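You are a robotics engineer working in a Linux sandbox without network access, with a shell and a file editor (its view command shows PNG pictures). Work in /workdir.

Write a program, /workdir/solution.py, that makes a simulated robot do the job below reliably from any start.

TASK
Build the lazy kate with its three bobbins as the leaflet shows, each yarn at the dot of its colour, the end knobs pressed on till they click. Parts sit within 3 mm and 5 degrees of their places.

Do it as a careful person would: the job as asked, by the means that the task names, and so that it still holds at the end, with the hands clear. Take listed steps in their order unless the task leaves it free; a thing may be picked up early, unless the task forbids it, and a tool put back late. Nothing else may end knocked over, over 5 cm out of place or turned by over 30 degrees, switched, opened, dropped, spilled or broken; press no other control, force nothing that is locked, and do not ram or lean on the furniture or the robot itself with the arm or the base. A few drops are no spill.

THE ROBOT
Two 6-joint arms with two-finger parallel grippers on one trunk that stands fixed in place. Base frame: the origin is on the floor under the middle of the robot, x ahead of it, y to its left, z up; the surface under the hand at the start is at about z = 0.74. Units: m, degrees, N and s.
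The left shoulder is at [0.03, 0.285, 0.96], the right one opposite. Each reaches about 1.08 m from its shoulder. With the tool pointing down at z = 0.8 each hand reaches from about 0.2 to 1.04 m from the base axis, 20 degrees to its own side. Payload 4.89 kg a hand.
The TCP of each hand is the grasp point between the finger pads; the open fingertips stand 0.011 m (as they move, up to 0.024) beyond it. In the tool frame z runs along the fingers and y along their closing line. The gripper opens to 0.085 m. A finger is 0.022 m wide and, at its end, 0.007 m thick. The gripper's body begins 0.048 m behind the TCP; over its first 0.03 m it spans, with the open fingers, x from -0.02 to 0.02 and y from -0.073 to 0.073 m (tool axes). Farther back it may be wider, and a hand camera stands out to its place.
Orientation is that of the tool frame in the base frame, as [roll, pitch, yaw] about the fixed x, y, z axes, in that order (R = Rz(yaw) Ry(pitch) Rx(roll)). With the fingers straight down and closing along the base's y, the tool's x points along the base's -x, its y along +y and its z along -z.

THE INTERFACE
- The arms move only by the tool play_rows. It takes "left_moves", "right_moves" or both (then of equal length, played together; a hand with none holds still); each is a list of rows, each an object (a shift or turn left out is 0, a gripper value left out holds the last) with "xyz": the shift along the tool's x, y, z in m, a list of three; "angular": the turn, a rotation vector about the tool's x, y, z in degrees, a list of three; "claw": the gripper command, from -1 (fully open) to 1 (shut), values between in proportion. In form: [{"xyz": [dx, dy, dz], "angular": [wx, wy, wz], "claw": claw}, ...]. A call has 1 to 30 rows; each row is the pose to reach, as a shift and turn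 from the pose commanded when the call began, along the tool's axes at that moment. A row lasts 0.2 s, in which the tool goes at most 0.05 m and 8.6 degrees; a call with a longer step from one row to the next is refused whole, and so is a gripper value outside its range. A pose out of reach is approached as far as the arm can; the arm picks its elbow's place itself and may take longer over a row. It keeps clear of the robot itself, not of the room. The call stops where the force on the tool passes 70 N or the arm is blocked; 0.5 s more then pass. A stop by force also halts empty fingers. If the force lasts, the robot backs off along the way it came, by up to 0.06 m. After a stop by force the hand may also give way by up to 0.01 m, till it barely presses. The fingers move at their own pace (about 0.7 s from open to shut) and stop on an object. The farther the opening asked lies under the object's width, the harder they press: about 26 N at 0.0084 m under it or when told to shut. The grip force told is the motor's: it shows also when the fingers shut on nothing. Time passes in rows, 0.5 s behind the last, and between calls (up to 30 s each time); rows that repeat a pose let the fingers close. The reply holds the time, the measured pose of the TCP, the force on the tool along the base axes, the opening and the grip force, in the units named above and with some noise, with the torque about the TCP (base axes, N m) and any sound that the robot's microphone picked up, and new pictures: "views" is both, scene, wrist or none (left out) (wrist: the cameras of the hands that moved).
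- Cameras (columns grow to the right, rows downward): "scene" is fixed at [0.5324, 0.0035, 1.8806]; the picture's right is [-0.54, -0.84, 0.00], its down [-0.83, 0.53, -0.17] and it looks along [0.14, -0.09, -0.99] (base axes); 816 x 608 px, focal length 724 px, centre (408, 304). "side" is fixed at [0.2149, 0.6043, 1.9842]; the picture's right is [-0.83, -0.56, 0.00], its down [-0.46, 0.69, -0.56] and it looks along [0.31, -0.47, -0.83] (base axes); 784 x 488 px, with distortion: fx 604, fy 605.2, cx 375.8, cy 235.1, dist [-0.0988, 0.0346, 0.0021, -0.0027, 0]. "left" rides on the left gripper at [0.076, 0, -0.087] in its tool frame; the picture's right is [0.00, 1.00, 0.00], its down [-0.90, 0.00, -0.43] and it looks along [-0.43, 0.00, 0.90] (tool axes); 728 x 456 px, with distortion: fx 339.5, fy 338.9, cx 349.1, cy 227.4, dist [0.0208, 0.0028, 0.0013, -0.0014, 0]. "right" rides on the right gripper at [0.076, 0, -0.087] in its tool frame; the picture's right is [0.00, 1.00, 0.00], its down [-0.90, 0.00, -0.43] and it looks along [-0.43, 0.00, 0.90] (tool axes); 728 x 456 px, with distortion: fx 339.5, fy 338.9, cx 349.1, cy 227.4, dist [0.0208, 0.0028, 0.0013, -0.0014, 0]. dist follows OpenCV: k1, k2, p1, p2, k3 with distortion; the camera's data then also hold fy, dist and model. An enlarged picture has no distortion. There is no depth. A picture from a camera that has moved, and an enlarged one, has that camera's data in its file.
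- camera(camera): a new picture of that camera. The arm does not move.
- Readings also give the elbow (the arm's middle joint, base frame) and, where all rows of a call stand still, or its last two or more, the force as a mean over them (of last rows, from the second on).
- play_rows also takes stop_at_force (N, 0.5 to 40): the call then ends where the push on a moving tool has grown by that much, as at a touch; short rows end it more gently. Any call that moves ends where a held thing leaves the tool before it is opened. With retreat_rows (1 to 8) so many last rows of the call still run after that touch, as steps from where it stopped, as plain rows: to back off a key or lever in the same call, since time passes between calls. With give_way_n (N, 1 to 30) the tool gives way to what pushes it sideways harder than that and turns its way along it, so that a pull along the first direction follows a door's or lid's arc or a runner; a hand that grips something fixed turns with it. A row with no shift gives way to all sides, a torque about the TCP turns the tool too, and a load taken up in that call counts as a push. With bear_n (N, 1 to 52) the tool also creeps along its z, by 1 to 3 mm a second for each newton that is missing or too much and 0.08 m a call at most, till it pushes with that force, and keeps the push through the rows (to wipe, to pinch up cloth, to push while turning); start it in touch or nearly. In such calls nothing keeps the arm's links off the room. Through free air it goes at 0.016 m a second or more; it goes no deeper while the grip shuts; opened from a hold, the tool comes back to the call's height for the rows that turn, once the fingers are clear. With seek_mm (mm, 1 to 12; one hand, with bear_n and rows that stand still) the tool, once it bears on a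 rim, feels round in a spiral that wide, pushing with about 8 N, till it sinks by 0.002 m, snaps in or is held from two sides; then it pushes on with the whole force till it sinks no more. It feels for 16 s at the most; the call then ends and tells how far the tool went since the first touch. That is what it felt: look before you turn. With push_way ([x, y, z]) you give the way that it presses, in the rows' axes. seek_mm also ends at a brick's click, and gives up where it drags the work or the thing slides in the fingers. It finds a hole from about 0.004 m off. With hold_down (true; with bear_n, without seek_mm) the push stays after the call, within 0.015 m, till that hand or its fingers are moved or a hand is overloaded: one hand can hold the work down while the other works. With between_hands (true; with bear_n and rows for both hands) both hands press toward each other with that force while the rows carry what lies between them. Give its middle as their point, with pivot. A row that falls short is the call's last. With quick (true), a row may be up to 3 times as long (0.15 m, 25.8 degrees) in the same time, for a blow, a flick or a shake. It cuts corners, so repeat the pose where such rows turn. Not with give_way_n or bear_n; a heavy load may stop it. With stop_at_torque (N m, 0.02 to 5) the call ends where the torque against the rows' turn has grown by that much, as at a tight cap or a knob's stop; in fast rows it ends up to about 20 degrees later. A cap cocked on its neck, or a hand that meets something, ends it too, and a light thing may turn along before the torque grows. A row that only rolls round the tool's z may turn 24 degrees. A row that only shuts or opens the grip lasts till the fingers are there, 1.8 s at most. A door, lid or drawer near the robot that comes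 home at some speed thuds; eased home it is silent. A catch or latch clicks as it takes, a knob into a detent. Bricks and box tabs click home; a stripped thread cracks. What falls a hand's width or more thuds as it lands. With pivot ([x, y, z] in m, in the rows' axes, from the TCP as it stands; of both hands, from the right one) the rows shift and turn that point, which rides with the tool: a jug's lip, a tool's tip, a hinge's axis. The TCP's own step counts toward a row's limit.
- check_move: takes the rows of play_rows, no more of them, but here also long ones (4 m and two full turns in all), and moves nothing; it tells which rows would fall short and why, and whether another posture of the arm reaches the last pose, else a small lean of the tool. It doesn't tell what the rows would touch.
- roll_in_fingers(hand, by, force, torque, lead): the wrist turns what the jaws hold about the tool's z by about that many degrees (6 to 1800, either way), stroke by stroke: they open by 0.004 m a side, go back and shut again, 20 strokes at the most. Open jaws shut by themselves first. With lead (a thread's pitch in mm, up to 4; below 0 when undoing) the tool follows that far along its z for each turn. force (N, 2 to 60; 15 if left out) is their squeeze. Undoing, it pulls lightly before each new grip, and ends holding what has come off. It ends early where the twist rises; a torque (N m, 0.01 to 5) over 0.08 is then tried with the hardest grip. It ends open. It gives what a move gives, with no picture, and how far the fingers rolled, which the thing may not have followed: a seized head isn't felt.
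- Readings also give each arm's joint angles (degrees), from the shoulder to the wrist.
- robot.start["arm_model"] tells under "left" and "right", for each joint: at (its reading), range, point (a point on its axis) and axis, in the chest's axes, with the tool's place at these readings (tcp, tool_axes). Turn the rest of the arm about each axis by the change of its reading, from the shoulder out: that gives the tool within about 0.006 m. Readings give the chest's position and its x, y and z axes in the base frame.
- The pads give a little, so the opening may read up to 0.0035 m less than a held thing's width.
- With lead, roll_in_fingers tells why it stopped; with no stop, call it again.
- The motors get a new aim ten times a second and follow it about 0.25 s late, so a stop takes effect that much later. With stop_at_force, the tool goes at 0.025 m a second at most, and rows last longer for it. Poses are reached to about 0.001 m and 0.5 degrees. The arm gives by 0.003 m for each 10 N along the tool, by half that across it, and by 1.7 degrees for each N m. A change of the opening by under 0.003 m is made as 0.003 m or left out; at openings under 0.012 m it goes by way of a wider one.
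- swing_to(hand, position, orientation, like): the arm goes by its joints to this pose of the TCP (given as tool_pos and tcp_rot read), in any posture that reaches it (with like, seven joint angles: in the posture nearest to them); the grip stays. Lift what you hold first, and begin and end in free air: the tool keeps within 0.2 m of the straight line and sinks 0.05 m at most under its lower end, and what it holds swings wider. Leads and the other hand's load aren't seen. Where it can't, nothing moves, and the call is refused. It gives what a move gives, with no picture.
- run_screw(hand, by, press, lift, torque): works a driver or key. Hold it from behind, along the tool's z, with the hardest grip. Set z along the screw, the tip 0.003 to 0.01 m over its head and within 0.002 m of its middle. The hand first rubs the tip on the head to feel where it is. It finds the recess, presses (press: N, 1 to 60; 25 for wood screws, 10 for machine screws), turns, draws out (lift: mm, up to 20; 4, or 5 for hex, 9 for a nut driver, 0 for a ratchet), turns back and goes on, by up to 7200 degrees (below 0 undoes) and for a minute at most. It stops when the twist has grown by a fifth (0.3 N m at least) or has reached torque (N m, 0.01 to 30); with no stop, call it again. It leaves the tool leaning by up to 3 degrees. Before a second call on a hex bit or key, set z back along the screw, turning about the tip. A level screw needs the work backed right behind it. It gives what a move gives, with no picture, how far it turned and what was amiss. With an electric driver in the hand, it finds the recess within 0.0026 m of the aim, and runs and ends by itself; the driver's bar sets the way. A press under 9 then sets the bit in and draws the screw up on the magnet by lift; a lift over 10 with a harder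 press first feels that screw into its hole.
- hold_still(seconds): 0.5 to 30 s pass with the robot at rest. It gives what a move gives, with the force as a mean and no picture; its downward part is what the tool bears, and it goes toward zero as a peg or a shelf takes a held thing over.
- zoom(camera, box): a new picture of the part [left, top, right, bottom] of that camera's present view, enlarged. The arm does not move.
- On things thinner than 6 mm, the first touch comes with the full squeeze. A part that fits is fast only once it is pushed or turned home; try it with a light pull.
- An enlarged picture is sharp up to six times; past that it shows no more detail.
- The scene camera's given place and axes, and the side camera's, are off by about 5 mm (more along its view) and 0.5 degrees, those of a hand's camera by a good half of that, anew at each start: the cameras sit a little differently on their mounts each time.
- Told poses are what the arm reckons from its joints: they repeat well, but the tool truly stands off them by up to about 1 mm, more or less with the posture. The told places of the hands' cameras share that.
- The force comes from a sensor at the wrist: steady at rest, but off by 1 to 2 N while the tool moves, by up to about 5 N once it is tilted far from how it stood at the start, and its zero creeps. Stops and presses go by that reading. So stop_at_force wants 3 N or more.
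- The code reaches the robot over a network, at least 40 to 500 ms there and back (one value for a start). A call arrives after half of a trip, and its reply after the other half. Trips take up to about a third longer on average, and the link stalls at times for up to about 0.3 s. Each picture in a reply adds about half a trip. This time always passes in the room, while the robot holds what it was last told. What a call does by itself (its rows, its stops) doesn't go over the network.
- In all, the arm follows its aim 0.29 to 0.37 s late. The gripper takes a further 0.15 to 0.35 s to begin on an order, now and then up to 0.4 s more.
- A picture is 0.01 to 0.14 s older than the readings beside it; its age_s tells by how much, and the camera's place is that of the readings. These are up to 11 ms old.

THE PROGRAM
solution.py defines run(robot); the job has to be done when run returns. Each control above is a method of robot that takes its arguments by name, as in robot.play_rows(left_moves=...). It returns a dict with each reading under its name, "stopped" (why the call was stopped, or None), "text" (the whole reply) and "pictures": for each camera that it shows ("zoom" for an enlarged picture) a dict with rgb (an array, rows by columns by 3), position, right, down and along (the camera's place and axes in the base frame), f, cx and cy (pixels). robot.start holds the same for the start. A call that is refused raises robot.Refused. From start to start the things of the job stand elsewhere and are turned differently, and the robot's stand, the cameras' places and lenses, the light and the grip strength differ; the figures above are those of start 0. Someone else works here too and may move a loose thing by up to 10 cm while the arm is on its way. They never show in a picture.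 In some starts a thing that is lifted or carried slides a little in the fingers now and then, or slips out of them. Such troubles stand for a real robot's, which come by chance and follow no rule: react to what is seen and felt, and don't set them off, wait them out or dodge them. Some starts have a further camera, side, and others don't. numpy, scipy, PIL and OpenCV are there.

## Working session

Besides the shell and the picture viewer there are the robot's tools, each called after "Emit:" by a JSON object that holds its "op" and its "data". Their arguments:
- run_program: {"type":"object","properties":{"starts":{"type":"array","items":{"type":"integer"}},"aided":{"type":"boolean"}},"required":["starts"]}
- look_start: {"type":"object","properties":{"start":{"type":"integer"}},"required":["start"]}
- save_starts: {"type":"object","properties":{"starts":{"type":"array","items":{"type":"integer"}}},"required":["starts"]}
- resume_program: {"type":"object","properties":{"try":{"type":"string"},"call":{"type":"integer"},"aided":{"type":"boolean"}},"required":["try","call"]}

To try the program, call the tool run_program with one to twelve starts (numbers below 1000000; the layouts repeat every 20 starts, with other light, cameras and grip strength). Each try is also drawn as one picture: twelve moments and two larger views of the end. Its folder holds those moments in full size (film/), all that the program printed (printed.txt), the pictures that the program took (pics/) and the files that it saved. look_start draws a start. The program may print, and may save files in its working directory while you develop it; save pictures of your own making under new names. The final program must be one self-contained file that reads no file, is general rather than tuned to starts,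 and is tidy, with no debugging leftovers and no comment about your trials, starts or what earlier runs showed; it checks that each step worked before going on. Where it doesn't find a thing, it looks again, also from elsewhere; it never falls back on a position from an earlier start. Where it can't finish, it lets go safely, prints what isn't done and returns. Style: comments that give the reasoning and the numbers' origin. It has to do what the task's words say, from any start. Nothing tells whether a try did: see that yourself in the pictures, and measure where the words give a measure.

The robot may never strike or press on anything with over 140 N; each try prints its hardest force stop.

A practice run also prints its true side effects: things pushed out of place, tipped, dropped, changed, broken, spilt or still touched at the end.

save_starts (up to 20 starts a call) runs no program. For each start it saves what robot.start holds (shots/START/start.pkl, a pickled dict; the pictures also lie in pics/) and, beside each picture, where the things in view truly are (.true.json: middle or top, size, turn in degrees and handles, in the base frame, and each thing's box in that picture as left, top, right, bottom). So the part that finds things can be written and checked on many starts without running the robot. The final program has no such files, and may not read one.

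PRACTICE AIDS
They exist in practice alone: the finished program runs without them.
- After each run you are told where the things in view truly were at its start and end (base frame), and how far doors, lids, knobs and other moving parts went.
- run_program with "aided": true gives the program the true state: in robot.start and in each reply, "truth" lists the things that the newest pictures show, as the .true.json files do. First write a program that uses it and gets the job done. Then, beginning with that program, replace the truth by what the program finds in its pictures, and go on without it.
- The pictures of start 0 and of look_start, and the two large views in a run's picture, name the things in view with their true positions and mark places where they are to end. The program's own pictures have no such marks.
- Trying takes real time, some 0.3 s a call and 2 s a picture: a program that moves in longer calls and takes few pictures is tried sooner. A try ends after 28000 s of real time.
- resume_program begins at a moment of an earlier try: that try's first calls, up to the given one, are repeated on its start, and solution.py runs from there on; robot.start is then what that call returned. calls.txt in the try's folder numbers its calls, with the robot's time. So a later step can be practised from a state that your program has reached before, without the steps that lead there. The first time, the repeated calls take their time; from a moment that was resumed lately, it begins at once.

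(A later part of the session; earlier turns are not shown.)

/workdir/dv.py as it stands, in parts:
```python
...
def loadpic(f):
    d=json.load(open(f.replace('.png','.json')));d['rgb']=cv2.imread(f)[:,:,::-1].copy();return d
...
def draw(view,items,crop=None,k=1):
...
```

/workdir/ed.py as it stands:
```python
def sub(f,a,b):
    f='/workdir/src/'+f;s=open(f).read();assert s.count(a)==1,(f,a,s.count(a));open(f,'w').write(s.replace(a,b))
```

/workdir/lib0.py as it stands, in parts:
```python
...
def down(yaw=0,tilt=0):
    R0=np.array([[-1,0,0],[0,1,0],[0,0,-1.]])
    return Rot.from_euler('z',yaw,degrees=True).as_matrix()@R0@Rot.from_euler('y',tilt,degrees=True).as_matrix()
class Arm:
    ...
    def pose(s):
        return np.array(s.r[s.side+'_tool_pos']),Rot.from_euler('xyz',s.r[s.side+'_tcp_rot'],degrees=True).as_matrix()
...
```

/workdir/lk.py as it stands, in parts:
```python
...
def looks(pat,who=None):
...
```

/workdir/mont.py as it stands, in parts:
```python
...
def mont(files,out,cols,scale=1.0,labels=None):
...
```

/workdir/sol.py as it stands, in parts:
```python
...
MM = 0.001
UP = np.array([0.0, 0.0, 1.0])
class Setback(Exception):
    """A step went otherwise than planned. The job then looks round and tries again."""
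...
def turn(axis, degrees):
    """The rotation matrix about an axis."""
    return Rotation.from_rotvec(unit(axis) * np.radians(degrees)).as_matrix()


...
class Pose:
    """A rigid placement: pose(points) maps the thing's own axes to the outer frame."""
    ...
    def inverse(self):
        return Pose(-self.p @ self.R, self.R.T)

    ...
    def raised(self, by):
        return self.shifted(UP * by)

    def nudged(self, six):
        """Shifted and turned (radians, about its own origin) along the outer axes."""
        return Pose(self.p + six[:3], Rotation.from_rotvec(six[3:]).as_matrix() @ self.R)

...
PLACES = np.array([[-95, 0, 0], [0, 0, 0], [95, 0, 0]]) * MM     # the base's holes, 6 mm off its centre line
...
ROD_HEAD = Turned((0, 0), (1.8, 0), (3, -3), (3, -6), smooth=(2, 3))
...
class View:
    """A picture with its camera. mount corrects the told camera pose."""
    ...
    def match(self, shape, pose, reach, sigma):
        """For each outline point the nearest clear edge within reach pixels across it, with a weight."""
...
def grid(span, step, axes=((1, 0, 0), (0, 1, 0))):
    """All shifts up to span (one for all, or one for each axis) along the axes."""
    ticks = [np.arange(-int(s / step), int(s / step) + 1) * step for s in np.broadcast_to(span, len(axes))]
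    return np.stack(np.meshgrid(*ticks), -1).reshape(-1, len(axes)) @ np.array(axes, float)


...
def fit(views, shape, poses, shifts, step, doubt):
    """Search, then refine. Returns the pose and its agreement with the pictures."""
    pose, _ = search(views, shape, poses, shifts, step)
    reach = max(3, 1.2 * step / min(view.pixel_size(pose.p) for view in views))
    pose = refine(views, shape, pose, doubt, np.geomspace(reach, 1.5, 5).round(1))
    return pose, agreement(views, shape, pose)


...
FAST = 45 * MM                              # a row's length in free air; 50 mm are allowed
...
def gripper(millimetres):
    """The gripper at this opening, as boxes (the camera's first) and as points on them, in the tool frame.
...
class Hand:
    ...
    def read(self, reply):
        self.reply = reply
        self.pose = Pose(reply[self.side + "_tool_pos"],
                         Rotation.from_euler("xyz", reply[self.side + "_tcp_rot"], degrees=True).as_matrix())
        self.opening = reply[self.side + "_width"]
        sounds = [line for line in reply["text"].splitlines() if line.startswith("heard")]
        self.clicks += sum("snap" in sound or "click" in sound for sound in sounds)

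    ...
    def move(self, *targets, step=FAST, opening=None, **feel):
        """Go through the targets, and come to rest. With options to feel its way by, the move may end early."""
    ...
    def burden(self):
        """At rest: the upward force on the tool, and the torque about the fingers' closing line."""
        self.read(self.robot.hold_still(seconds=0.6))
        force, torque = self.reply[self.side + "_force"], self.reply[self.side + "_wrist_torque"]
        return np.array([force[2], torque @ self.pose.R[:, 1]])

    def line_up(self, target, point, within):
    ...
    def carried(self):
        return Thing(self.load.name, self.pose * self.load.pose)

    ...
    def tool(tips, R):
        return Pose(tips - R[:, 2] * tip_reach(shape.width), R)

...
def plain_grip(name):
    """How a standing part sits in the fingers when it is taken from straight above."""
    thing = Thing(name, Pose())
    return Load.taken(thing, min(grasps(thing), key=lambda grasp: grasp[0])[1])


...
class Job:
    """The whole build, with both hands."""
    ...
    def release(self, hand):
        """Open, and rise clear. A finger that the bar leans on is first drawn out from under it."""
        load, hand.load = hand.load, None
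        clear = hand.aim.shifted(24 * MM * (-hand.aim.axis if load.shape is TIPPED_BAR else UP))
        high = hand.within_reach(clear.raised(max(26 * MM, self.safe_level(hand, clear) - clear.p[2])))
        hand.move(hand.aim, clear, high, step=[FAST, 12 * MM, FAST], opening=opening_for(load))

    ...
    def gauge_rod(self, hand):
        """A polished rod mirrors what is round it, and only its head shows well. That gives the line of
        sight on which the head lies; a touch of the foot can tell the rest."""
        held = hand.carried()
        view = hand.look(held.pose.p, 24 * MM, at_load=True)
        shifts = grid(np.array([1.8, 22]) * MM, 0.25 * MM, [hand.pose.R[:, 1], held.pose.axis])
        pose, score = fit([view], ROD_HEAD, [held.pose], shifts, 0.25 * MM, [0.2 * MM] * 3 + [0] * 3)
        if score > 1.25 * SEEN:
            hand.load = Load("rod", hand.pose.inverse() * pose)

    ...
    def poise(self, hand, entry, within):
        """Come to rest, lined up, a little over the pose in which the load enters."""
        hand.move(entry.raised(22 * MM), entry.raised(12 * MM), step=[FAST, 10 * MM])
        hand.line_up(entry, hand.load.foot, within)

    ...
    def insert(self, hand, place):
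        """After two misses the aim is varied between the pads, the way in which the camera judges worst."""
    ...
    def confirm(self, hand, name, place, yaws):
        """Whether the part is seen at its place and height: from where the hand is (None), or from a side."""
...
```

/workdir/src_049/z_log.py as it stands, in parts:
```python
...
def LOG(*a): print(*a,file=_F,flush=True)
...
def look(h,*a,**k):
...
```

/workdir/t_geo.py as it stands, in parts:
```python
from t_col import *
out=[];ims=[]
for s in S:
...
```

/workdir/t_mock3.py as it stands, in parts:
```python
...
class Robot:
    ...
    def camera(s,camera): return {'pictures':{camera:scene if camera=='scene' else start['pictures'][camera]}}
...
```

```bash
cd /workdir && for f in x8.py x9.py x11.py; do echo "--- $f"; cat $f; done; ls runs/052_start379/pics | head -60 | tr '\n' ' '; ls runs | tail -80 | tr '\n' ' '; cat dv.py mont.py; grep -n "ROD_HEAD\|ROD_FOOT\|HOLE_DEPTH\|def rod_top" -A2 src/b_shapes.py
```

```text
--- x8.py
_rng=[None];_left=[3]
_insert=Job.insert
def insert(self,hand,place):
    if _rng[0] is None: _rng[0]=np.random.default_rng(int(abs(self.table.base.p[0])*1e6))
    rng=_rng[0];key=(hand.load.name,place);done=self.__dict__.setdefault('_done',set())
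    if key not in done and rng.random()<{'bar':0,'knob':0.1,'rod':0.05,'core':0.45}.get(hand.load.kind,0.3):
        done.add(key)
        _,yaw,waiting=self.stance(hand,hand.load,place);self.park(self.other(hand))
        high=hand.within_reach(hand.aim.raised(max(0,self.safe_level(hand,hand.aim)-hand.aim.p[2])))
        hand.move(hand.aim.raised(24*MM),step=12*MM)
        poses=hand.rows_to([high,hand.within_reach(waiting.raised(max(0,high.p[2]-waiting.p[2])))],FAST)[:30]
        k=int(rng.integers(0,max(1,len(poses)-1)))
        rows=[hand.row(p) for p in poses];rows[k]['claw']=float(np.clip(1-2*(hand.load.shape.width+0.01)/FULL_OPEN,-1,1))
        name=hand.load.name;hand.load=None
        hand.read(self.robot.play_rows(**{hand.side+'_moves':rows}));hand.aim=hand.pose
        LOG('!! DROP',name,k,len(poses),poses[min(k+1,len(poses)-1)].p)
        raise Setback('dropped '+name)
    done.add(key)
    return _insert(self,hand,place)
Job.insert=insert
FAVOURED_YAWS=(0,0,30,-30,0,60,-60)
--- x9.py
CASES={100.6:('033_start241',2),341.2:('033_start242',2),331.0:('033_start244',1),205.5:('033_start249',2),426.6:('033_start252',2),625.1:('033_start256',1)}
import re,glob,json
def _resume_build(self):
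    now=self.robot.start['time'];RUN,MORE=next(v for k,v in CASES.items() if abs(k-now)<3)
    adds=[];t=0
    for l in open(f'/workdir/runs/{RUN}/log.txt'):
        m=re.match(r'   [lr] ([\d.]+) ',l)
        if m and float(m.group(1))>now+0.2: break
        if l.startswith('== add'):
            a=tuple(eval(l[7:]))
            if a not in adds: adds.append(a)
    self.persist(self.prepare)
    f=sorted(glob.glob(f'/workdir/runs/{RUN}/pics/*_scene.png'))[2];d=json.load(open(f[:-3]+'json'));d['rgb']=cv2.imread(f)[:,:,::-1]
    self.untouched=View(d,self.scene_mount)
    for name,place in adds[:-1]:
        self.table.built[name,place]=Pose(PLACES[place]+TOPS[name.split()[-1]]*UP)
    self.look_round(1,adds[-1][0])
    todo=[adds[-1]]+[p for k in TOPS for p in self.parts(k) if p not in adds]
    for name,place in todo[:MORE]:
        self.persist(self.add,name,place)
        if name=='knob': self.persist(self.press,name,place)
Job.build=_resume_build
FAVOURED_YAWS=(0,0,30,-30,0,60)
--- x11.py
class _Dropped(Exception): pass
def _resume_build(self):
    global SEEN
    SEEN=0.15;self.persist(self.prepare);SEEN=0.2
    for k in list(TOPS)[:5]:
        for name,place in self.parts(k): self.table.built[name,place]=Pose(PLACES[place]+TOPS[k]*UP)
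    rng=np.random.default_rng(SEED);home=[]
    tray=[t for t in self.table.trays if t.shape is THICK_TRAY][0]
    out=tray.pose.R[:,1]*np.sign(tray.pose.R[:,1]@(tray.middle-self.table.base.p))
    real=Job.insert
    def insert(self,hand,place):
        _,yaw,waiting=self.stance(hand,hand.load,place)
        self.travel(hand,hand.within_reach(waiting.raised(0.05)));self.gauge(hand)
        if hand is not self.left:
            self.put_down(hand,place);raise _Dropped()
        off,h,roll,pitch,yw=rng.uniform(-10,0),rng.uniform(45,70),rng.uniform(-25,25),rng.uniform(-3,3),rng.uniform(-4,4)
        R=hand.load.upright(half_turn(heading(tray.pose.R[:,0]))+yw)@turn([0,1,0],pitch)@turn([1,0,0],roll)
        p=tray.pose.p+out*(95+off)*MM+h*MM*UP
        tool=Pose(p-R@hand.load.middle,R);self.travel(hand,tool);hand.load=None
        hand.move(hand.aim,hand.aim.raised(0.06),opening=FULL_OPEN)
        LOG('!! DROP',np.round([off,h,roll,pitch,yw]));raise _Dropped('x')
    Job.insert=insert
    for k in range(N+1):
        if k==N: Job.insert=real
        self.aimed_at=None
        try:
            self.look_round(1,'bar');self.persist(self.add,'bar',1)
        except _Dropped: pass
Job.build=_resume_build
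FAVOURED_YAWS=(0,0,30,-30,0)
SEED,N=5,4
000_left.json 000_left.png 000_right.json 000_right.png 000_scene.json 000_scene.png 000_side.json 000_side.png 004_scene.json 004_scene.png 006_zoom.json 006_zoom.png 009_zoom.json 009_zoom.png 012_zoom.json 012_zoom.png 014_zoom.json 014_zoom.png 017_zoom.json 017_zoom.png 021_zoom.json 021_zoom.png 023_zoom.json 023_zoom.png 026_zoom.json 026_zoom.png 028_zoom.json 028_zoom.png 031_zoom.json 031_zoom.png 034_scene.json 034_scene.png 038_zoom.json 038_zoom.png 046_zoom.json 046_zoom.png 047_zoom.json 047_zoom.png 053_zoom.json 053_zoom.png 056_zoom.json 056_zoom.png 058_zoom.json 058_zoom.png 059_zoom.json 059_zoom.png 070_zoom.json 070_zoom.png 073_zoom.json 073_zoom.png 075_zoom.json 075_zoom.png 078_zoom.json 078_zoom.png 080_scene.json 080_scene.png 082_zoom.json 082_zoom.png 085_zoom.json 085_zoom.png 033_start247 033_start249 033_start251 033_start252 033_start254 033_start256 034_start260 034_start261 034_start262 034_start263 034_start264 034_start265 034_start266 034_start267 034_start268 034_start269 034_start270 034_start271 035_start252 036_start244 037_start242 038_start249 039_start241 040_start242 041_start256 042_start292 042_start293 042_start294 042_start295 042_start296 042_start297 042_start298 042_start299 042_start300 042_start301 042_start306 042_start308 043_start299 044_start299 045_start299 046_start299 047_start299 048_start322 048_start323 048_start324 048_start325 048_start326 048_start327 048_start328 048_start329 048_start330 048_start331 048_start333 048_start339 049_start340 049_start341 049_start342 049_start344 049_start348 049_start349 049_start352 049_start354 049_start355 049_start356 049_start357 049_start358 050_start355 051_start355 052_start361 052_start363 052_start365 052_start366 052_start367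 052_start370 052_start371 052_start373 052_start375 052_start377 052_start378 052_start379 import numpy as np, cv2, json, pickle
from scipy.spatial.transform import Rotation as Rot
np.set_printoptions(precision=4,suppress=True,linewidth=200)
def loadpic(f):
    d=json.load(open(f.replace('.png','.json')));d['rgb']=cv2.imread(f)[:,:,::-1].copy();return d
class V:
    def __init__(s,d):
        s.rgb=d['rgb'];s.C=np.array(d['position'],float);s.A=np.array([d['right'],d['down'],d['along']],float).T
        s.f=np.array([d['f'],d.get('fy',d['f'])]);s.c=np.array([d['cx'],d['cy']]);s.dist=d.get('dist')
    def proj(s,P):
        q=(np.asarray(P)-s.C)@s.A;x=q[...,0]/q[...,2];y=q[...,1]/q[...,2]
        if s.dist is not None:
            k1,k2,p1,p2,k3=s.dist;r=x*x+y*y;g=1+r*(k1+r*(k2+r*k3))
            x,y=x*g+2*p1*x*y+p2*(r+2*x*x),y*g+p1*(r+2*y*y)+2*p2*x*y
        return np.stack([x,y],-1)*s.f+s.c
    def plane(s,uv,z):
        d=s.A@np.r_[(np.array(uv)-s.c)/s.f,1];return s.C+d*(z-s.C[2])/d[2]
    def ortho(s,c,half,res,ex=(1,0,0),ey=(0,1,0)):
        g=np.arange(-half,half+1e-9,res);X,Y=np.meshgrid(g,g)
        uv=s.proj(np.array(c)+X[...,None]*np.array(ex)+Y[...,None]*np.array(ey)).astype(np.float32)
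        return cv2.remap(s.rgb,uv[...,0],uv[...,1],cv2.INTER_CUBIC)
import glob,re
def truth(s):
    T={}
    for f in glob.glob(f'/workdir/shots/{s%20}/pics/*.true.json'):
        for t in json.load(open(f))['things']: T[(t['name'],tuple(t['centre']))]=t
    return list(T.values())
def draw(view,items,crop=None,k=1):
    im=cv2.resize(view.rgb[:,:,::-1].astype(np.uint8),None,fx=k,fy=k,interpolation=cv2.INTER_CUBIC);allp=[]
    for shape,pose in items:
        _,px,_=view.edges_of(shape,pose);allp.append(px)
        for u in px: cv2.circle(im,tuple(int(round(x*16)) for x in (u+0.5)*k-0.5),10,(0,255,0),-1,cv2.LINE_AA,4)
    if crop and len(np.concatenate(allp)):
        a=np.concatenate(allp)*k;lo=np.maximum(a.min(0)-crop,0).astype(int);hi=(a.max(0)+crop).astype(int);im=im[lo[1]:hi[1],lo[0]:hi[0]]
    return im
import sys,cv2,numpy as np
def mont(files,out,cols,scale=1.0,labels=None):
    ims=[cv2.imread(f) if isinstance(f,str) else f for f in files]
    ims=[cv2.resize(i,None,fx=scale,fy=scale,interpolation=cv2.INTER_AREA if scale<1 else cv2.INTER_CUBIC) for i in ims]
    h=max(i.shape[0] for i in ims);w=max(i.shape[1] for i in ims)
    rows=(len(ims)+cols-1)//cols
    M=np.zeros((h*rows,w*cols,3),np.uint8)
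    for k,i in enumerate(ims):
        r,c=divmod(k,cols);M[r*h:r*h+i.shape[0],c*w:c*w+i.shape[1]]=i
        l=labels[k] if labels else (files[k][-28:] if isinstance(files[k],str) else str(k))
        cv2.putText(M,str(l),(c*w+4,r*h+14),0,0.45,(0,255,0),1)
    cv2.imwrite(out,M)
if __name__=='__main__':
    mont(sys.argv[4:],sys.argv[1],int(sys.argv[2]),float(sys.argv[3]))
125:def rod_top(length):
126-    """So much (m) of a rod from its thin end down."""
127-    shaft = [(3, -25), (4, -25.5), (4, -length / MM)] if length > 26 * MM else [(3, -length / MM)]
--
134:HOLE_DEPTH = 21 * MM
135-SOCKET_DEPTH = 22 * MM
136-
--
146:ROD_HEAD = Turned((0, 0), (1.8, 0), (3, -3), (3, -6), smooth=(2, 3))
147:ROD_FOOT = Turned((4, -147), (4, -151), (3, -152), smooth=(0, 1, 2))
148-WASHER = ring(15, 9)
149-WHORL = ring(28, 14)
```

```bash
cd /workdir && ls runs/*/looks.pkl | wc -l; ls runs/*/looks.pkl | sed 's/_start.*//' | sort | uniq -c; df -h /workdir | tail -1; nproc; free -g | head -2
```

```text
107
     12 runs/010
     12 runs/011
      4 runs/012
      6 runs/013
      1 runs/014
      1 runs/015
      1 runs/016
      1 runs/017
      1 runs/018
      1 runs/019
      1 runs/020
      1 runs/021
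      1 runs/022
      8 runs/023
      1 runs/024
      1 runs/025
      1 runs/026
      1 runs/027
      1 runs/028
      1 runs/029
      8 runs/030
      6 runs/031
     12 runs/032
     12 runs/033
      1 runs/035
      1 runs/036
      1 runs/037
      1 runs/038
      1 runs/039
      1 runs/040
      1 runs/041
      1 runs/043
      1 runs/044
      1 runs/045
      1 runs/046
      1 runs/047
/dev/vda        252G  9.6G   72G  12% /
2
               total        used        free      shared  buff/cache   available
Mem:               3           0           3           0           0           3
```

```bash
cd /workdir && sed -n '/^class Table/,/def survey/p' src/d_survey.py | head -70; cat > v_379.py <<'E'
from mont import mont
D='runs/052_start379/pics/'
mont([D+f+'_zoom.png' for f in ('038','046','047','053','056','058','059','070','073')],'m.png',3,0.62)
E
python v_379.py
```

```text
class Table:
    """What is known to stand where."""

    def __init__(self):
        self.level = TABLE_LEVEL
        self.base = None
        self.leaflet = None
        self.trays = []
        self.loose = []
        self.visited = []       # the loose things that a hand has gone to in vain
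        self.built = {}         # (name, place): pose in the base's axes

    def kate(self):
        """The base, and what is built on it."""
        return [Thing("base", self.base)] + [Thing(name, self.base * pose) for (name, _), pose in self.built.items()]

    def boards(self):
        """What a part may lie on, other than the table."""
        return self.trays + ([Thing("base", self.base)] if self.base else [])

    def things(self):
        leaflet = [self.leaflet] if self.leaflet else []
        return self.kate() + self.trays + self.loose + [Thing("table", Pose(self.level * UP))] + leaflet

    def floors(self, point, doubt):
        """The levels on which a thing that is within doubt of point may rest."""
        levels, on_table = [], True
        for board in self.boards():
            gap = outside(abs(board.pose.inverse()(point) - board.shape.middle)[:2] - board.shape.half[:2])
            levels += [self.level + board.shape.height] * int(gap < doubt)
            on_table &= gap > -doubt
        return levels + [self.level] * int(on_table)

    def missing(self, name):
        """How many such parts are still to be built in."""
        return (1 if name == "bar" or name.endswith("core") else 3) - sum(built == name for built, _ in self.built)

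    def lacks(self, name, least):
        """Whether fewer such parts are seen, with more than this score, than are still to be built in."""
        return sum(thing.name == name and thing.score > least for thing in self.loose) < self.missing(name)

    def add(self, thing, place):
        """Count a part as built in."""
        self.built[thing.name, place] = self.base.inverse() * thing.pose
        self.loose = [other for other in self.loose if self.missing(other.name) and thing.distance(other.middle) > 0]

    def visit(self, name):
        """Take the likeliest such part off the list. Each visit in vain halves a place's chance.

        One that has fallen on the base goes first, before the next parts shut it in."""
        def chance(thing):
            visits = sum(old.name == name and old.distance(thing.middle) < 5 * MM for old in self.visited)
            return thing.score / 2 ** visits * (3 if self.floors(thing.middle, 0) == [self.level + BASE.height] else 1)

        thing = max([thing for thing in self.loose if thing.name == name], key=chance, default=None)
        if thing:
            self.loose.remove(thing)
            self.visited.append(thing)
        return thing and thing.top_up()

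    def find(self, chart, name, count, least=PLAUSIBLE):
        """The best count patches of this thing's colour whose edges fit its shape too."""
        view, shape, found = chart.view, SHAPES[name], []
        for point, yaw, _ in chart.peaks(name, count + 2):
            if isinstance(shape, Board):
                halves = (0, 180) if shape is BASE else (0,)        # only the base has a front
                turns = [turn(UP, yaw + by + half) for by in (-3, -1.5, 0, 1.5, 3) for half in halves]
                turns += [R @ turn([1, 0, 0], 90) for R in turns if shape is BAR]
            else:
                turns = [np.eye(3)] + [lying(yaw) for yaw in range(0, 180, 12) if shape is CORE]
```

View /workdir/m.png

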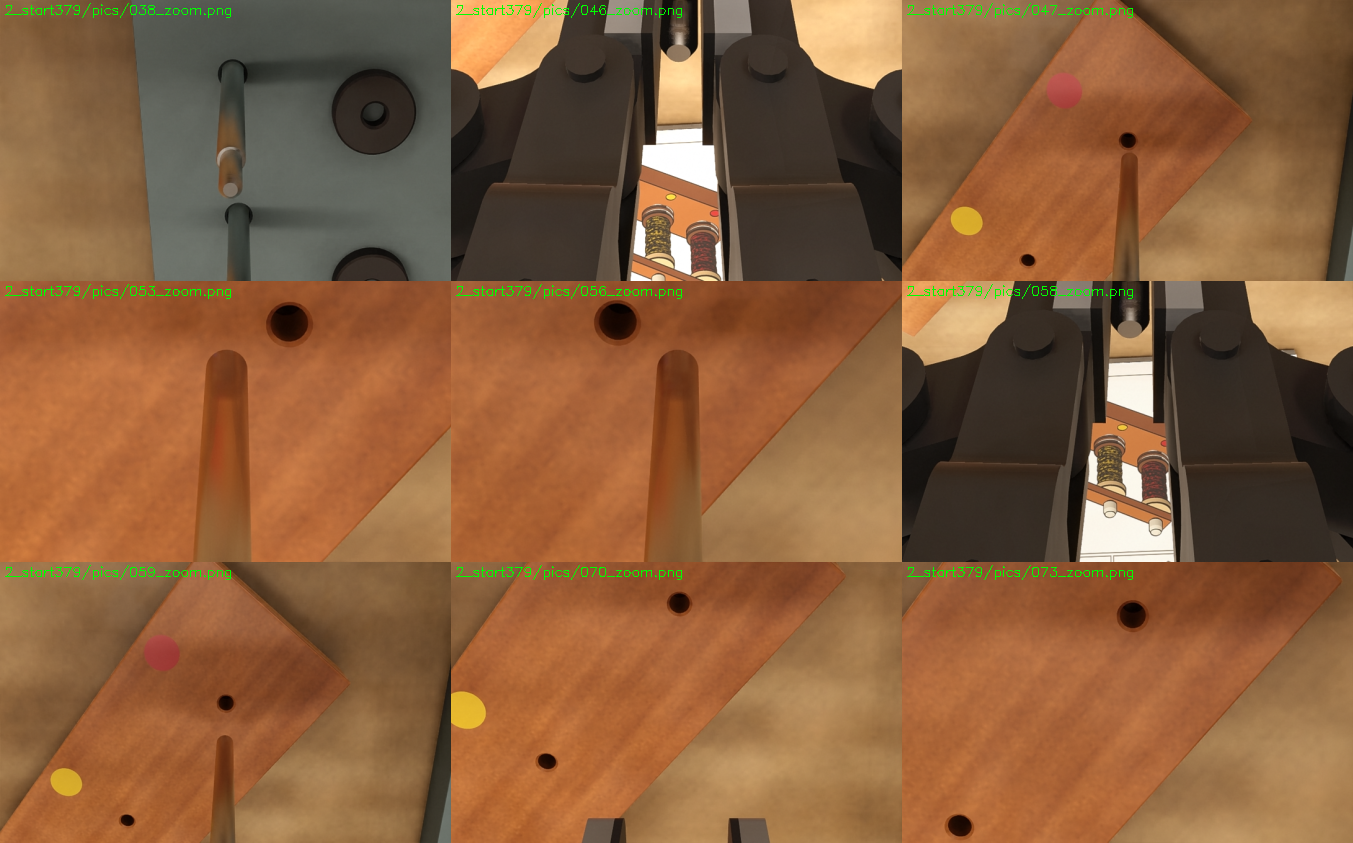

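```bash
cd /workdir && cat > x13.py <<'E'
def _resume_build(self):
    hand=self.left;hand.mount=Pose().nudged(np.array([0.002313,-0.003886,-0.001249,-0.004257,-0.001302,-0.001602]))
    self.table.base=Pose([0.66096,-0.07845,0.77197],turn(UP,-39.18));self.table.level=0.74;self.yarns=['a','b','c']
    hand.load=plain_grip('rod')
    place=int(np.argmin([np.linalg.norm((self.table.base(p)-hand.pose.p)[:2]) for p in PLACES]));LOG('place',place)
    def show(tag):
        r=self.robot.camera(camera='scene');T=r.get('truth');T=T['things'] if isinstance(T,dict) else T
        LOG('TRUTH',tag,[(t['centre'],t.get('tilt')) for t in T if 'rod' in t['name']],'tool',hand.pose.p,'hole',self.table.base(PLACES[place]))
    low=Job.lower
    def lower(s,h,e,d):
        show('before');r=low(s,h,e,d);show('after');h.look();return r
    Job.lower=lower
    self.insert(hand,place)
    self.gauge_rod(hand)
    self.release(hand);show('released')
    LOG('confirm',self.confirm(hand,'rod',place,(None,0)))
Job.build=_resume_build
Job.withdraw=lambda s,h:None
E
python build.py src/z_log.py x13.py
```

```text
(no output)
```

Emit:
{"op": "resume_program", "data": {"try": "052_start379", "call": 34, "aided": true}}

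```text
start 379: the program ran to its end; ended at 177 s after 67 calls; force stops 0; side effects: none; picture: runs/053_start379/film.png
truly, at the start (base frame, m): lazy kate base middle [0.657, -0.083, 0.756], turned -39.0 degrees; steel rod middle [0.601, 0.147, 0.822], turned -88.0 degrees; brake washer middle [0.614, 0.199, 0.772], turned -88.0 degrees; grooved whorl middle [0.573, -0.278, 0.759], turned -90.0 degrees; wound core middle [0.747, -0.365, 0.787], turned -90.0 degrees; bobbin flange middle [0.676, -0.285, 0.757], turned -163.0 degrees; steel rod middle [0.656, 0.15, 0.822], turned -88.0 degrees; brake washer middle [0.684, 0.202, 0.772], turned -88.0 degrees; grooved whorl middle [0.573, -0.365, 0.759], turned -90.0 degrees; wound core middle [0.781, -0.484, 0.787], turned 138.0 degrees; bobbin flange middle [0.66, -0.365, 0.757], turned -90.0 degrees; steel rod middle [0.711, 0.152, 0.822], turned -88.0 degrees; brake washer middle [0.754, 0.205, 0.772], turned -88.0 degrees; grooved whorl middle [0.523, -0.466, 0.757], turned 144.0 degrees; wound core middle [0.747, -0.278, 0.787], turned -90.0 degrees; bobbin flange middle [0.66, -0.452, 0.757], turned -90.0 degrees
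truly, at the end (base frame, m): lazy kate base middle [0.657, -0.083, 0.756], turned -39.0 degrees; steel rod middle [0.587, -0.018, 0.827], turned -79.0 degrees; brake washer middle [0.614, 0.199, 0.772], turned -88.0 degrees; grooved whorl middle [0.573, -0.278, 0.759], turned -90.0 degrees; wound core middle [0.747, -0.365, 0.787], turned -90.0 degrees; bobbin flange middle [0.676, -0.285, 0.757], turned -163.0 degrees; steel rod middle [0.656, 0.15, 0.822], turned -88.0 degrees; brake washer middle [0.684, 0.202, 0.772], turned -88.0 degrees; grooved whorl middle [0.573, -0.365, 0.759], turned -90.0 degrees; wound core middle [0.781, -0.484, 0.787], turned 138.0 degrees; bobbin flange middle [0.66, -0.365, 0.757], turned -90.0 degrees; steel rod middle [0.711, 0.152, 0.822], turned -88.0 degrees; brake washer middle [0.754, 0.205, 0.772], turned -88.0 degrees; grooved whorl middle [0.523, -0.466, 0.757], turned 144.0 degrees; wound core middle [0.747, -0.278, 0.787], turned -90.0 degrees; bobbin flange middle [0.66, -0.452, 0.757], turned -90.0 degrees
Not done: rod at the b dot, rod at the c dot, washer at the a dot, washer at the b dot, washer at the c dot, whorl at the a dot, whorl at the b dot, whorl at the c dot, a core at the a dot, b core at the b dot, c core at the c dot, flange at the a dot, flange at the b dot, flange at the c dot, bar at the b dot, knob at the a dot, knob at the b dot, knob at the c dot, click at the a dot, click at the b dot, click at the c dot
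```

```bash
cd /workdir && cp sol_049_final.py solution.py && cut -c1-330 runs/053_start379/log.txt
```

```text
RSS [['VmHWM:', '102104'], ['VmRSS:', '98428']]
place 0
   l 88.7 fly [ 0.5873 -0.0184  0.9509] e [-0.2 -0.6 -0. ] [0.2 0.  0. ] F [0.1, -0.5, 0.0] w 0.0081 {'opening': None} 
    look gauge_rod call 2
    TRUTH steel rod d [ 0.1 -0.2 22.9] tilt 1
    fit gauge_rod 0.28 [ 0.5871 -0.019   0.9652] d [ -0.    0.1 -13.7] lean [-0.  -0.2] n1 0.0s
    gauge_rod [  0.    0.  -14.3]
    look sight_base call 3
    fit sight_base 0.62 [ 0.6609 -0.0784  0.772 ] d [-0.1  0.   0. ] lean [ 0. -0.] n3 0.1s
   l 92.2 poise [ 0.5872 -0.0185  0.9217] e [ 0.4 -0.6  0.1] [0.2 0.  0. ] F [0.3, -0.4, -0.6] w 0.0081  
TRUTH before [([0.587, -0.019, 0.851], 1), ([0.656, 0.15, 0.822], 0), ([0.711, 0.152, 0.822], 0)] tool [ 0.5876 -0.0191  0.9218] hole [ 0.5872 -0.0185  0.772 ]
   l 97.0 lower [ 0.5874 -0.0187  0.8716] e [ 0.6 -0.7 26.3] [0.1 0.  0. ] F [-0.1, -0.2, 1.0] w 0.0081 {'stop_at_force': 7} ["stopped in row 15 (left hand): the force on the tool changed by as much as was asked; the commanded pose now lies on the row's line, as far along as the tool go"]
    lower depth 11.8 of 38.0 off [-0.8  0.4]
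TRUTH after [([0.588, -0.019, 0.827], 1), ([0.656, 0.15, 0.822], 0), ([0.711, 0.152, 0.822], 0)] tool [ 0.588  -0.0194  0.8979] hole [ 0.5872 -0.0185  0.772 ]
    look lower call 8
   l 100.5 plant [ 0.588  -0.0194  0.9379] e [-0.1  1.  -0. ] [0. 0. 0.] F [0.2, -0.2, -1.1] w 0.0081  
   l 102.1 gauge_foot [ 0.5872 -0.0327  0.9509] e [-0.3  0.4  0.2] [-0.4  0.2  0. ] F [0.1, 0.6, -1.0] w 0.0081  
    look gauge_foot call 11
    TRUTH steel rod d [-5.6  0.7 15.4] tilt 1
   l 104.2 gauge_foot [ 0.5872 -0.0047  0.9509] e [-0.4  0.7 -0.1] [-0.2 -0.   0. ] F [-0.5, 0.0, -0.9] w 0.0081  
    look gauge_foot call 13
    TRUTH steel rod d [-5.5  0.1 15.1] tilt 1
    gauge_foot [  6.3   0.  -20.3] foot [  5.7   0.6 131.7]
   l 108.2 fly [ 0.5934 -0.0186  0.9587] e [ 0.2 -0.1 -0.5] [ 0.1 -0.2  0. ] F [0.2, 0.1, -0.5] w 0.0081 {'opening': None} 
    look gauge_rod call 15
    TRUTH steel rod d [-5.4  0.5 15.5] tilt 1
    fit gauge_rod 0.45 [ 0.5873 -0.0188  0.9685] d [  0.   -0.2 -10. ] lean [-0.2 -0.1] n1 0.0s
    gauge_rod [  6.3  -0.1 -10.3]
    look sight_base call 16
    fit sight_base 0.62 [ 0.6609 -0.0783  0.772 ] d [-0.   0.1  0. ] lean [ 0. -0.] n3 0.1s
   l 111.7 poise [ 0.5934 -0.0182  0.9257] e [ 0.1  0.6 -0.3] [-0.4 -0.1  0. ] F [0.9, 0.2, -0.7] w 0.0081  
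TRUTH before [([0.593, -0.018, 0.854], 1), ([0.656, 0.15, 0.822], 0), ([0.711, 0.152, 0.822], 0)] tool [ 0.5935 -0.0176  0.9254] hole [ 0.5872 -0.0183  0.772 ]
   l 114.6 lower [ 0.5935 -0.018   0.8759] e [ 0.7 -0.1 43.9] [-0.2 -0.2  0. ] F [0.2, -0.2, 0.7] w 0.0081 {'stop_at_force': 7} ["stopped in row 5 (left hand): the force on the tool changed by as much as was asked; the commanded pose now lies on the row's line, as far along as the tool got"]
    lower depth -6.1 of 38.0 off [-1.3  0.8]
TRUTH after [([0.593, -0.018, 0.849], 1), ([0.656, 0.15, 0.822], 0), ([0.711, 0.152, 0.822], 0)] tool [ 0.5942 -0.0181  0.9198] hole [ 0.5872 -0.0183  0.772 ]
    look lower call 21
   l 117.9 plant [ 0.5942 -0.0181  0.9598] e [-1.   0.4  0. ] [0.  0.1 0. ] F [-0.2, -0.1, -1.1] w 0.0081  
   l 119.5 gauge_foot [ 0.5935 -0.0326  0.9585] e [-0.1 -0.4 -0. ] [ 0.3  0.4 -0. ] F [0.0, -0.5, -0.6] w 0.0081  
    look gauge_foot call 24
    TRUTH steel rod d [ 0.4  0.7 -0.3] tilt 1
   l 121.7 gauge_foot [ 0.5935 -0.0046  0.9584] e [-0.3 -0.5  0.3] [ 0.3  0.3 -0. ] F [0.2, -0.5, -0.3] w 0.0081  
    look gauge_foot call 26
    TRUTH steel rod d [ 0.3  0.8 -0.1] tilt 1
    gauge_foot [ 0.7 -0.1 -4.2] foot [  1.3   0.8 147.8]
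   l 125.6 fly [ 0.5879 -0.0182  0.9748] e [-0.   0.2  0.5] [ 0.1  0.  -0. ] F [0.3, -0.5, -0.5] w 0.0081 {'opening': None} 
    look gauge_rod call 28
    TRUTH steel rod d [-0.9 -0.1 -0.5] tilt 1
    fit gauge_rod 0.48 [ 0.5871 -0.0183  0.9799] d [-0.  -0.2  0.5] lean [ 0.  -0.1] n1 0.0s
    gauge_rod [ 0.7 -0.3 -4.6]
    look sight_base call 29
    fit sight_base 0.62 [ 0.6608 -0.0783  0.772 ] d [-0. -0.  0.] lean [ 0. -0.] n3 0.1s
   l 129.1 poise [ 0.591  -0.018   0.9313] e [-0.2  0.2 -0.4] [ 0.1  0.  -0. ] F [0.0, 0.1, 0.2] w 0.0081  
TRUTH before [([0.59, -0.018, 0.86], 1), ([0.656, 0.15, 0.822], 0), ([0.711, 0.152, 0.822], 0)] tool [ 0.5908 -0.0178  0.9309] hole [ 0.5872 -0.0183  0.772 ]
   l 132.5 lower [ 0.5909 -0.0179  0.8816] e [ 0.1 -0.1 38.4] [ 0.1 -0.1 -0. ] F [1.0, -0.4, 1.0] w 0.0081 {'stop_at_force': 7} ["stopped in row 9 (left hand): the force on the tool changed by as much as was asked; the commanded pose now lies on the row's line, as far along as the tool got"]
    lower depth -0.7 of 38.0 off [-0.2 -0.3]
TRUTH after [([0.591, -0.018, 0.849], 1), ([0.656, 0.15, 0.822], 0), ([0.711, 0.152, 0.822], 0)] tool [ 0.591 -0.018  0.92 ] hole [ 0.5872 -0.0183  0.772 ]
    look lower call 34
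   l 135.9 plant [ 0.591 -0.018  0.96 ] e [ 0.1  0.  -0.6] [0.  0.1 0. ] F [0.5, -0.2, -1.2] w 0.0081  
   l 137.4 gauge_foot [ 0.5879 -0.0321  0.9751] e [0.1 0.  0.2] [ 0.1  0.  -0. ] F [-0.3, 0.4, -1.1] w 0.0081  
    look gauge_foot call 37
    TRUTH steel rod d [-0.2  0.2 -0.7] tilt 1
   l 139.8 gauge_foot [ 0.5879 -0.0041  0.9749] e [-0.5 -0.1 -0.5] [-0.2  0.   0.1] F [-0.3, -0.8, -0.6] w 0.0081  
    look gauge_foot call 39
    TRUTH steel rod d [ 0.2  0.7 -0.6] tilt 1
    gauge_foot [ 0.1 -0.3 -4. ] foot [  1.3   0.9 148. ]
   l 143.6 fly [ 0.5874 -0.018   0.975 ] e [0.3 0.5 0.2] [-0.1 -0.   0.1] F [0.3, -0.3, -0.5] w 0.0081 {'opening': None} 
    look gauge_rod call 41
    TRUTH steel rod d [-0.4 -0.  -0.8] tilt 0
    fit gauge_rod 0.46 [ 0.5875 -0.0178  0.9797] d [0.  0.  0.5] lean [-0.   0.1] n1 0.0s
    gauge_rod [ 0.1 -0.4 -4.5]
    look sight_base call 42
    fit sight_base 0.62 [ 0.6609 -0.0782  0.772 ] d [0.1 0.1 0. ] lean [ 0. -0.] n3 0.1s
   l 147.1 poise [ 0.5844 -0.0179  0.9315] e [-0.4 -0.1 -0.3] [-0.1 -0.   0.1] F [0.4, -0.1, -0.9] w 0.0081  
TRUTH before [([0.584, -0.018, 0.86], 0), ([0.656, 0.15, 0.822], 0), ([0.711, 0.152, 0.822], 0)] tool [ 0.584  -0.018   0.9312] hole [ 0.5872 -0.0182  0.772 ]
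   l 150.6 lower [ 0.5842 -0.0179  0.8817] e [ 0.6 -0.3 38.1] [-0.2 -0.1  0.1] F [0.4, -0.2, 0.5] w 0.0081 {'stop_at_force': 7} ["stopped in row 9 (left hand): the force on the tool changed by as much as was asked; the commanded pose now lies on the row's line, as far along as the tool got"]
    lower depth -0.3 of 38.0 off [-0.8  0.9]
TRUTH after [([0.584, -0.018, 0.849], 1), ([0.656, 0.15, 0.822], 0), ([0.711, 0.152, 0.822], 0)] tool [ 0.5848 -0.0182  0.9198] hole [ 0.5872 -0.0182  0.772 ]
    look lower call 47
   l 153.8 plant [ 0.5848 -0.0182  0.9598] e [-0.3  0.3 -0.1] [0.1 0.1 0. ] F [0.7, 0.1, -1.4] w 0.0081  
   l 155.3 gauge_foot [ 0.5875 -0.0318  0.9752] e [-0.5  0.1 -0.6] [-0.1 -0.   0.1] F [0.2, 0.6, -0.7] w 0.0081  
    look gauge_foot call 50
    TRUTH steel rod d [ 0.2  0.2 -1.2] tilt 1
   l 157.5 gauge_foot [ 0.5875 -0.0038  0.975 ] e [-0.6 -0.5  0.5] [0.2 0.3 0.1] F [0.6, -0.5, -0.7] w 0.0081  
    look gauge_foot call 52
    TRUTH steel rod d [ 0.7  1.4 -0.3] tilt 1
    gauge_foot [-0.2 -0.4 -4.2] foot [  1.9   1.4 147.8]
   l 161.3 fly [ 0.5871 -0.0179  0.9748] e [ 0.4 -0.2  0.2] [0.2 0.2 0.1] F [-0.2, 0.4, 0.0] w 0.0081 {'opening': None} 
    look gauge_rod call 54
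    TRUTH steel rod d [ 0.4  0.2 -0.8] tilt 1
    fit gauge_rod 0.46 [ 0.5875 -0.0188  0.9796] d [-0.1 -0.4  0.4] lean [ 0.2 -0.2] n1 0.0s
    gauge_rod [-0.1 -0.8 -4.6]
    look sight_base call 55
    fit sight_base 0.63 [ 0.6611 -0.0783  0.772 ] d [ 0.2 -0.1  0. ] lean [ 0. -0.] n3 0.1s
   l 164.8 poise [ 0.5874 -0.0176  0.9314] e [-0.3 -0.2 -0.1] [ 0.1 -0.2  0.1] F [1.0, -0.2, -0.7] w 0.0081  
TRUTH before [([0.587, -0.018, 0.86], 0), ([0.656, 0.15, 0.822], 0), ([0.711, 0.152, 0.822], 0)] tool [ 0.5871 -0.0178  0.9313] hole [ 0.5874 -0.0183  0.772 ]
   l 170.2 lower [ 0.5873 -0.0177  0.8814] e [ 0.6 -0.3 16.6] [-0.1 -0.2  0.1] F [0.6, -0.1, 1.3] w 0.0081 {'stop_at_force': 7} ["stopped in row 19 (left hand): the force on the tool changed by as much as was asked; the commanded pose now lies on the row's line, as far along as the tool go"]
    lower depth 21.4 of 38.0 off [-1.3  0.4]
TRUTH after [([0.588, -0.018, 0.827], 1), ([0.656, 0.15, 0.822], 0), ([0.711, 0.152, 0.822], 0)] tool [ 0.5879 -0.018   0.898 ] hole [ 0.5874 -0.0183  0.772 ]
    look lower call 60
    look gauge_rod call 61
    TRUTH steel rod d [ 0.3  0.7 -0.4] tilt 1
    fit gauge_rod 0.46 [ 0.5879 -0.0188  0.9023] d [-0.  -0.1 -0.3] lean [-0.3  0. ] n1 0.0s
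    gauge_rod [-0.1 -0.9 -4.3]
   l 175.1 release [ 0.5879 -0.018   0.9537] e [-0.3  0.1 -0.7] [0. 0. 0.] F [0.5, 0.4, -0.8] w 0.02 {'opening': np.float64(0.02)} 
TRUTH released [([0.587, -0.018, 0.827], 0), ([0.656, 0.15, 0.822], 0), ([0.711, 0.152, 0.822], 0)] tool [ 0.5876 -0.0179  0.953 ] hole [ 0.5874 -0.0183  0.772 ]
    look confirm call 64
    fit confirm 0.42 [ 0.5867 -0.0181  0.9022] d [-0.7  0.3 -0.7] lean [0.1 0.1] n1 0.0s
confirm True
RSS [['VmHWM:', '132912'], ['VmRSS:', '113740']] CPU 1.929128932
```

```bash
cd /workdir && grep -h "^    gauge_rod \[" runs/0[1-4]*/log.txt | tr -d '[]' | awk '{printf "%d\n", $4}' | sort -n | uniq -c | tr '\n' ';'; echo; grep -h "fit gauge_rod" runs/0[23]*/log.txt | awk '{print $3}' | sort -n | uniq -c | tr '\n' ';'; echo; python - <<'E'
import re,glob,numpy as np
D=[]
for f in sorted(glob.glob('/workdir/runs/0[234]*/log.txt')):
    last={}
    for l in open(f):
        m=re.match(r'   ([lr]) ([\d.]+) (\w+) .* F \[([-\d.]+), ([-\d.]+), ([-\d.]+)\]',l)
        if m:
            s,t,w=m.group(1,2,3);F=float(m.group(6))
            if w=='poise' and s in last: D.append((F-last[s],f[14:26],t))
            last[s]=F
D.sort();print(len(D),D[:4],D[-12:])
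E
```

```text
      1 -30;      7 -29;     33 -28;    114 -27;     52 -26;     25 -25;      5 -24;      6 -23;      8 -22;      3 -20;     18 -19;      6 -18;      1 -16;      1 -14;      1 -10;      2 -9;      1 -7;      3 -6;
      1 0.28;      1 0.30;      1 0.31;      4 0.32;      3 0.34;      5 0.35;     11 0.36;     10 0.37;      7 0.38;     15 0.39;     14 0.40;      9 0.41;     21 0.42;     12 0.43;     19 0.44;      7 0.45;     16 0.46;      9 0.47;      8 0.48;     13 0.49;      6 0.50;      7 0.51;      5 0.52;      6 0.53;      3 0.54;      1 0.55;      6 0.56;      4 0.57;      1 0.58;
754 [(-1.9, '032_start238', '174.0'), (-1.3, '023_start162', '759.8'), (-1.2999999999999998, '023_start162', '187.2'), (-1.2000000000000002, '033_start252', '216.9')] [(0.9000000000000001, '030_start209', '157.0'), (1.0, '030_start202', '146.4'), (1.0, '032_start237', '178.0'), (1.0, '033_start243', '251.0'), (1.0, '033_start245', '122.3'), (1.0, '033_start252', '403.3'), (1.1, '033_start251', '296.3'), (1.1, '033_start252', '267.2'), (1.2000000000000002, '040_start242', '489.1'), (1.3, '032_start228', '655.9'), (1.7000000000000002, '033_start244', '176.4'), (1.9, '030_start209', '726.5')]
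```

```bash
cd /workdir && python - <<'E'
from ed import sub
sub('f_job.py','''        held = hand.carried()
        view = hand.look(held.pose.p, 24 * MM, at_load=True)
        shifts = grid(np.array([1.8, 22]) * MM, 0.25 * MM, [hand.pose.R[:, 1], held.pose.axis])
        pose, score = fit([view], ROD_HEAD, [held.pose], shifts, 0.25 * MM, [0.2 * MM] * 3 + [0] * 3)
''','''        # The rod may have slid either way. Its head shows from 42 mm behind the TCP to 16 mm beyond it.
        middle = hand.carried().pose * Pose((13 * MM - hand.load.pose.p @ hand.load.pose.axis) * UP)
        shifts = grid(np.array([1.8, 29]) * MM, 0.25 * MM, [hand.pose.R[:, 1], middle.axis])
        view = hand.look(middle.p + shifts[[0, -1]], 8 * MM, at_load=True)
        pose, score = fit([view], ROD_HEAD, [middle], shifts, 0.25 * MM, [0.2 * MM] * 3 + [0] * 3)
''')
sub('f_job.py','''        hand.move(entry.raised(22 * MM), entry.raised(12 * MM), step=[FAST, 10 * MM])
''','''        free = hand.force[2]
        hand.move(entry.raised(22 * MM), entry.raised(12 * MM), step=[FAST, 10 * MM])
        # A load that bears already would slide in the pads, unfelt, on the way down. In free air the force is good to 2 N.
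        if hand.force[2] > free + 6:
            raise Setback(f"the {hand.load.name} touched down too soon")
''')
sub('e_hand.py','''        self.opening = reply[self.side + "_width"]
''','''        self.opening, self.force = reply[self.side + "_width"], reply[self.side + "_force"]
''')
sub('e_hand.py','''        force, torque = self.reply[self.side + "_force"], self.reply[self.side + "_wrist_torque"]
        return np.array([force[2], torque @ self.pose.R[:, 1]])
''','''        return np.array([self.force[2], self.reply[self.side + "_wrist_torque"] @ self.pose.R[:, 1]])
''')
sub('f_job.py','''        # A load that bears already would slide in the pads, unfelt, on the way down. In free air the force is good to 2 N.
        if hand.force[2] > free + 6:
''','''        # A load that bears already would slide in the pads on the way down, with no rise of the force to stop at.
        if hand.force[2] > free + 6:        # in free air the reading wanders by 2 N
''')
E
python build.py final && cp solution.py cand.py && cp sol_049_final.py solution.py && awk 'length>120' cand.py | wc -l
cat > t_head.py <<'E'
from dv import *
from sol import *
import glob,sys
out=[]
for f in sorted(glob.glob('runs/0[23]*/looks.pkl')):
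    run=f[:-10];L=[l for l in pickle.load(open(f,'rb')) if l['who']=='gauge_rod']
    if not L: continue
    pics={tuple(np.round(np.r_[json.load(open(j))['position'],json.load(open(j))['cx'],json.load(open(j))['cy']],2)):j for j in glob.glob(run+'/pics/*_zoom.json')}
    for l in L:
        k=tuple(np.round(np.r_[l['pic']['position'],l['pic']['cx'],l['pic']['cy']],2))
        if k not in pics: continue
        d=loadpic(pics[k][:-4]+'png');tool=Pose(*l['pose']);v=View(d,Pose(*l['mount']));load=Pose(*l['load'][1:])
        v.blockers=[(box,tool*at) for box,at in gripper(round(l['opening']/MM))[0][4:]]
        held=tool*load
        a,sa=fit([v],ROD_HEAD,[held],grid(np.array([1.8,22])*MM,0.25*MM,[tool.R[:,1],held.axis]),0.25*MM,[0.2*MM]*3+[0]*3)
        # the same picture at the new, lower enlargement
        s=0.86;d2=dict(d);d2['rgb']=cv2.resize(d['rgb'],None,fx=s,fy=s,interpolation=cv2.INTER_AREA);sx=d2['rgb'].shape[1]/d['rgb'].shape[1];sy=d2['rgb'].shape[0]/d['rgb'].shape[0]
        d2.update(f=d['f']*sx,fy=d.get('fy',d['f'])*sy,cx=d['cx']*sx,cy=d['cy']*sy);w=View(d2,Pose(*l['mount']));w.blockers=v.blockers
        m=held*Pose((13*MM-load.p@load.axis)*UP)
        b,sb=fit([w],ROD_HEAD,[m],grid(np.array([1.8,29])*MM,0.25*MM,[tool.R[:,1],m.axis]),0.25*MM,[0.2*MM]*3+[0]*3)
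        e=(b.p-a.p)@tool.R*1000;out.append((sa,sb,*e))
        if np.abs(e).max()>0.5: print(run,pics[k][-13:],f'{sa:.2f} {sb:.2f}',e.round(1),(tool.inverse()(b.p)*1000).round(1))
o=np.array(out);print(len(o),'scores',np.percentile(o[:,0],[0,5,50]),np.percentile(o[:,1],[0,5,50]),'diff',np.percentile(abs(o[:,2:]),[50,95],axis=0))
E
time python t_head.py
```

```text
0
runs/023_start163 097_zoom.json 0.46 0.36 [ 0.1 -0.  -2.8] [  7.2  -0.1 -24.9]
runs/033_start242 068_zoom.json 0.35 0.46 [-0.1  0.2 29.3] [-0.1 -0.3  3.7]
runs/033_start242 086_zoom.json 0.31 0.46 [-0.2  0.2 29. ] [-0.4 -0.6  2.5]
runs/033_start256 082_zoom.json 0.42 0.46 [ 0.  -0.1  0.8] [-0.8 -0.7 -5.3]
225 scores [0.2787 0.3482 0.4339] [0.2639 0.349  0.4336] diff [[0.0258 0.0048 0.0439]
 [0.0841 0.0412 0.1367]]
real	0m18.385s
user	0m16.638s
sys	0m0.581s
```

```bash
cd /workdir && python - <<'E'
import re
s=open('t_head.py').read()
s=s.replace("out=[]","out=[];ims=[]").replace("if np.abs(e).max()>0.5: print(","if np.abs(e).max()>0.5: ims+=[draw(v,[(ROD_HEAD,a)])[:300,214:514],draw(v,[(ROD_HEAD,b)])[:300,214:514]];print(")
s=s.replace("runs/0[23]*/looks.pkl'))","runs/023_start163/looks.pkl')+glob.glob('runs/033_start242/looks.pkl'))")
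s+="from mont import mont\nmont(ims,'m.png',4,1.1)\n"
open('t_head2.py','w').write(s)
E
python t_head2.py; grep -n "gauge_rod\|lower depth" runs/033_start242/log.txt | head -24; grep -n "gauge_rod\|lower depth" runs/023_start163/log.txt | head -24
```

```text
runs/023_start163 097_zoom.json 0.46 0.36 [ 0.1 -0.  -2.8] [  7.2  -0.1 -24.9]
runs/033_start242 068_zoom.json 0.35 0.46 [-0.1  0.2 29.3] [-0.1 -0.3  3.7]
runs/033_start242 086_zoom.json 0.31 0.46 [-0.2  0.2 29. ] [-0.4 -0.6  2.5]
6 scores [0.3125 0.3209 0.379 ] [0.3641 0.3649 0.414 ] diff [[ 0.0968  0.0248  1.531 ]
 [ 0.1592  0.2128 29.2689]]
54:    look gauge_rod call 35
55:    fit gauge_rod 0.37 [ 0.7546 -0.0706  0.9781] d [-0.1 -0.3 -1.1] lean [ 0.  -0.1] n1 0.0s
56:    gauge_rod [  0.3  -0.3 -26.8]
65:    lower depth 22.4 of 38.0 off [-0.1 -0.5]
83:    look gauge_rod call 53
84:    fit gauge_rod 0.35 [ 0.6618 -0.0526  0.978 ] d [-0.1 -0.5 -2.1] lean [0.  0.2] n1 0.0s
85:    gauge_rod [ -0.   -0.5 -25.6]
91:    lower depth 23.4 of 38.0 off [-0.3  0. ]
109:    look gauge_rod call 68
110:    fit gauge_rod 0.31 [ 0.5678 -0.037   0.9772] d [-0.1 -0.9 -1.1] lean [-0.  -0.1] n1 0.0s
111:    gauge_rod [ -0.2  -0.9 -26.6]
118:    lower depth 22.4 of 38.0 off [-0.3  0.1]
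148:    lower depth 70.3 of 70.0 off [0.3 0.3]
179:    lower depth 69.7 of 70.0 off [-0.9 -0.2]
238:    lower depth 70.5 of 70.0 off [-0.3  0.2]
297:    lower depth 66.6 of 67.0 off [-0.7  0.4]
378:    lower depth 65.1 of 65.0 off [-0.3 -0.2]
88:    look gauge_rod call 56
89:    fit gauge_rod 0.56 [0.724  0.0573 0.9781] d [ 0.  -0.1 -0.8] lean [-0.3 -0. ] n1 0.0s
90:    gauge_rod [  0.   -0.1 -27.2]
95:    lower depth 22.5 of 38.0 off [-0.5 -0.4]
119:    look gauge_rod call 73
120:    fit gauge_rod 0.38 [0.6477 0.0005 0.9708] d [-0.1 -0.2 -8.6] lean [0.1 0.2] n1 0.0s
121:    gauge_rod [  0.5  -0.2 -18.8]
126:    lower depth 7.2 of 38.0 off [-0.7 -0.2]
128:    look gauge_rod call 78
129:    fit gauge_rod 0.46 [ 0.6482 -0.0001  0.9762] d [-0.   0.1 -2.8] lean [0.1 0.2] n1 0.0s
130:    gauge_rod [  7.2  -0.1 -22. ]
136:    lower depth 25.9 of 38.0 off [ 0.2 -0.2]
```

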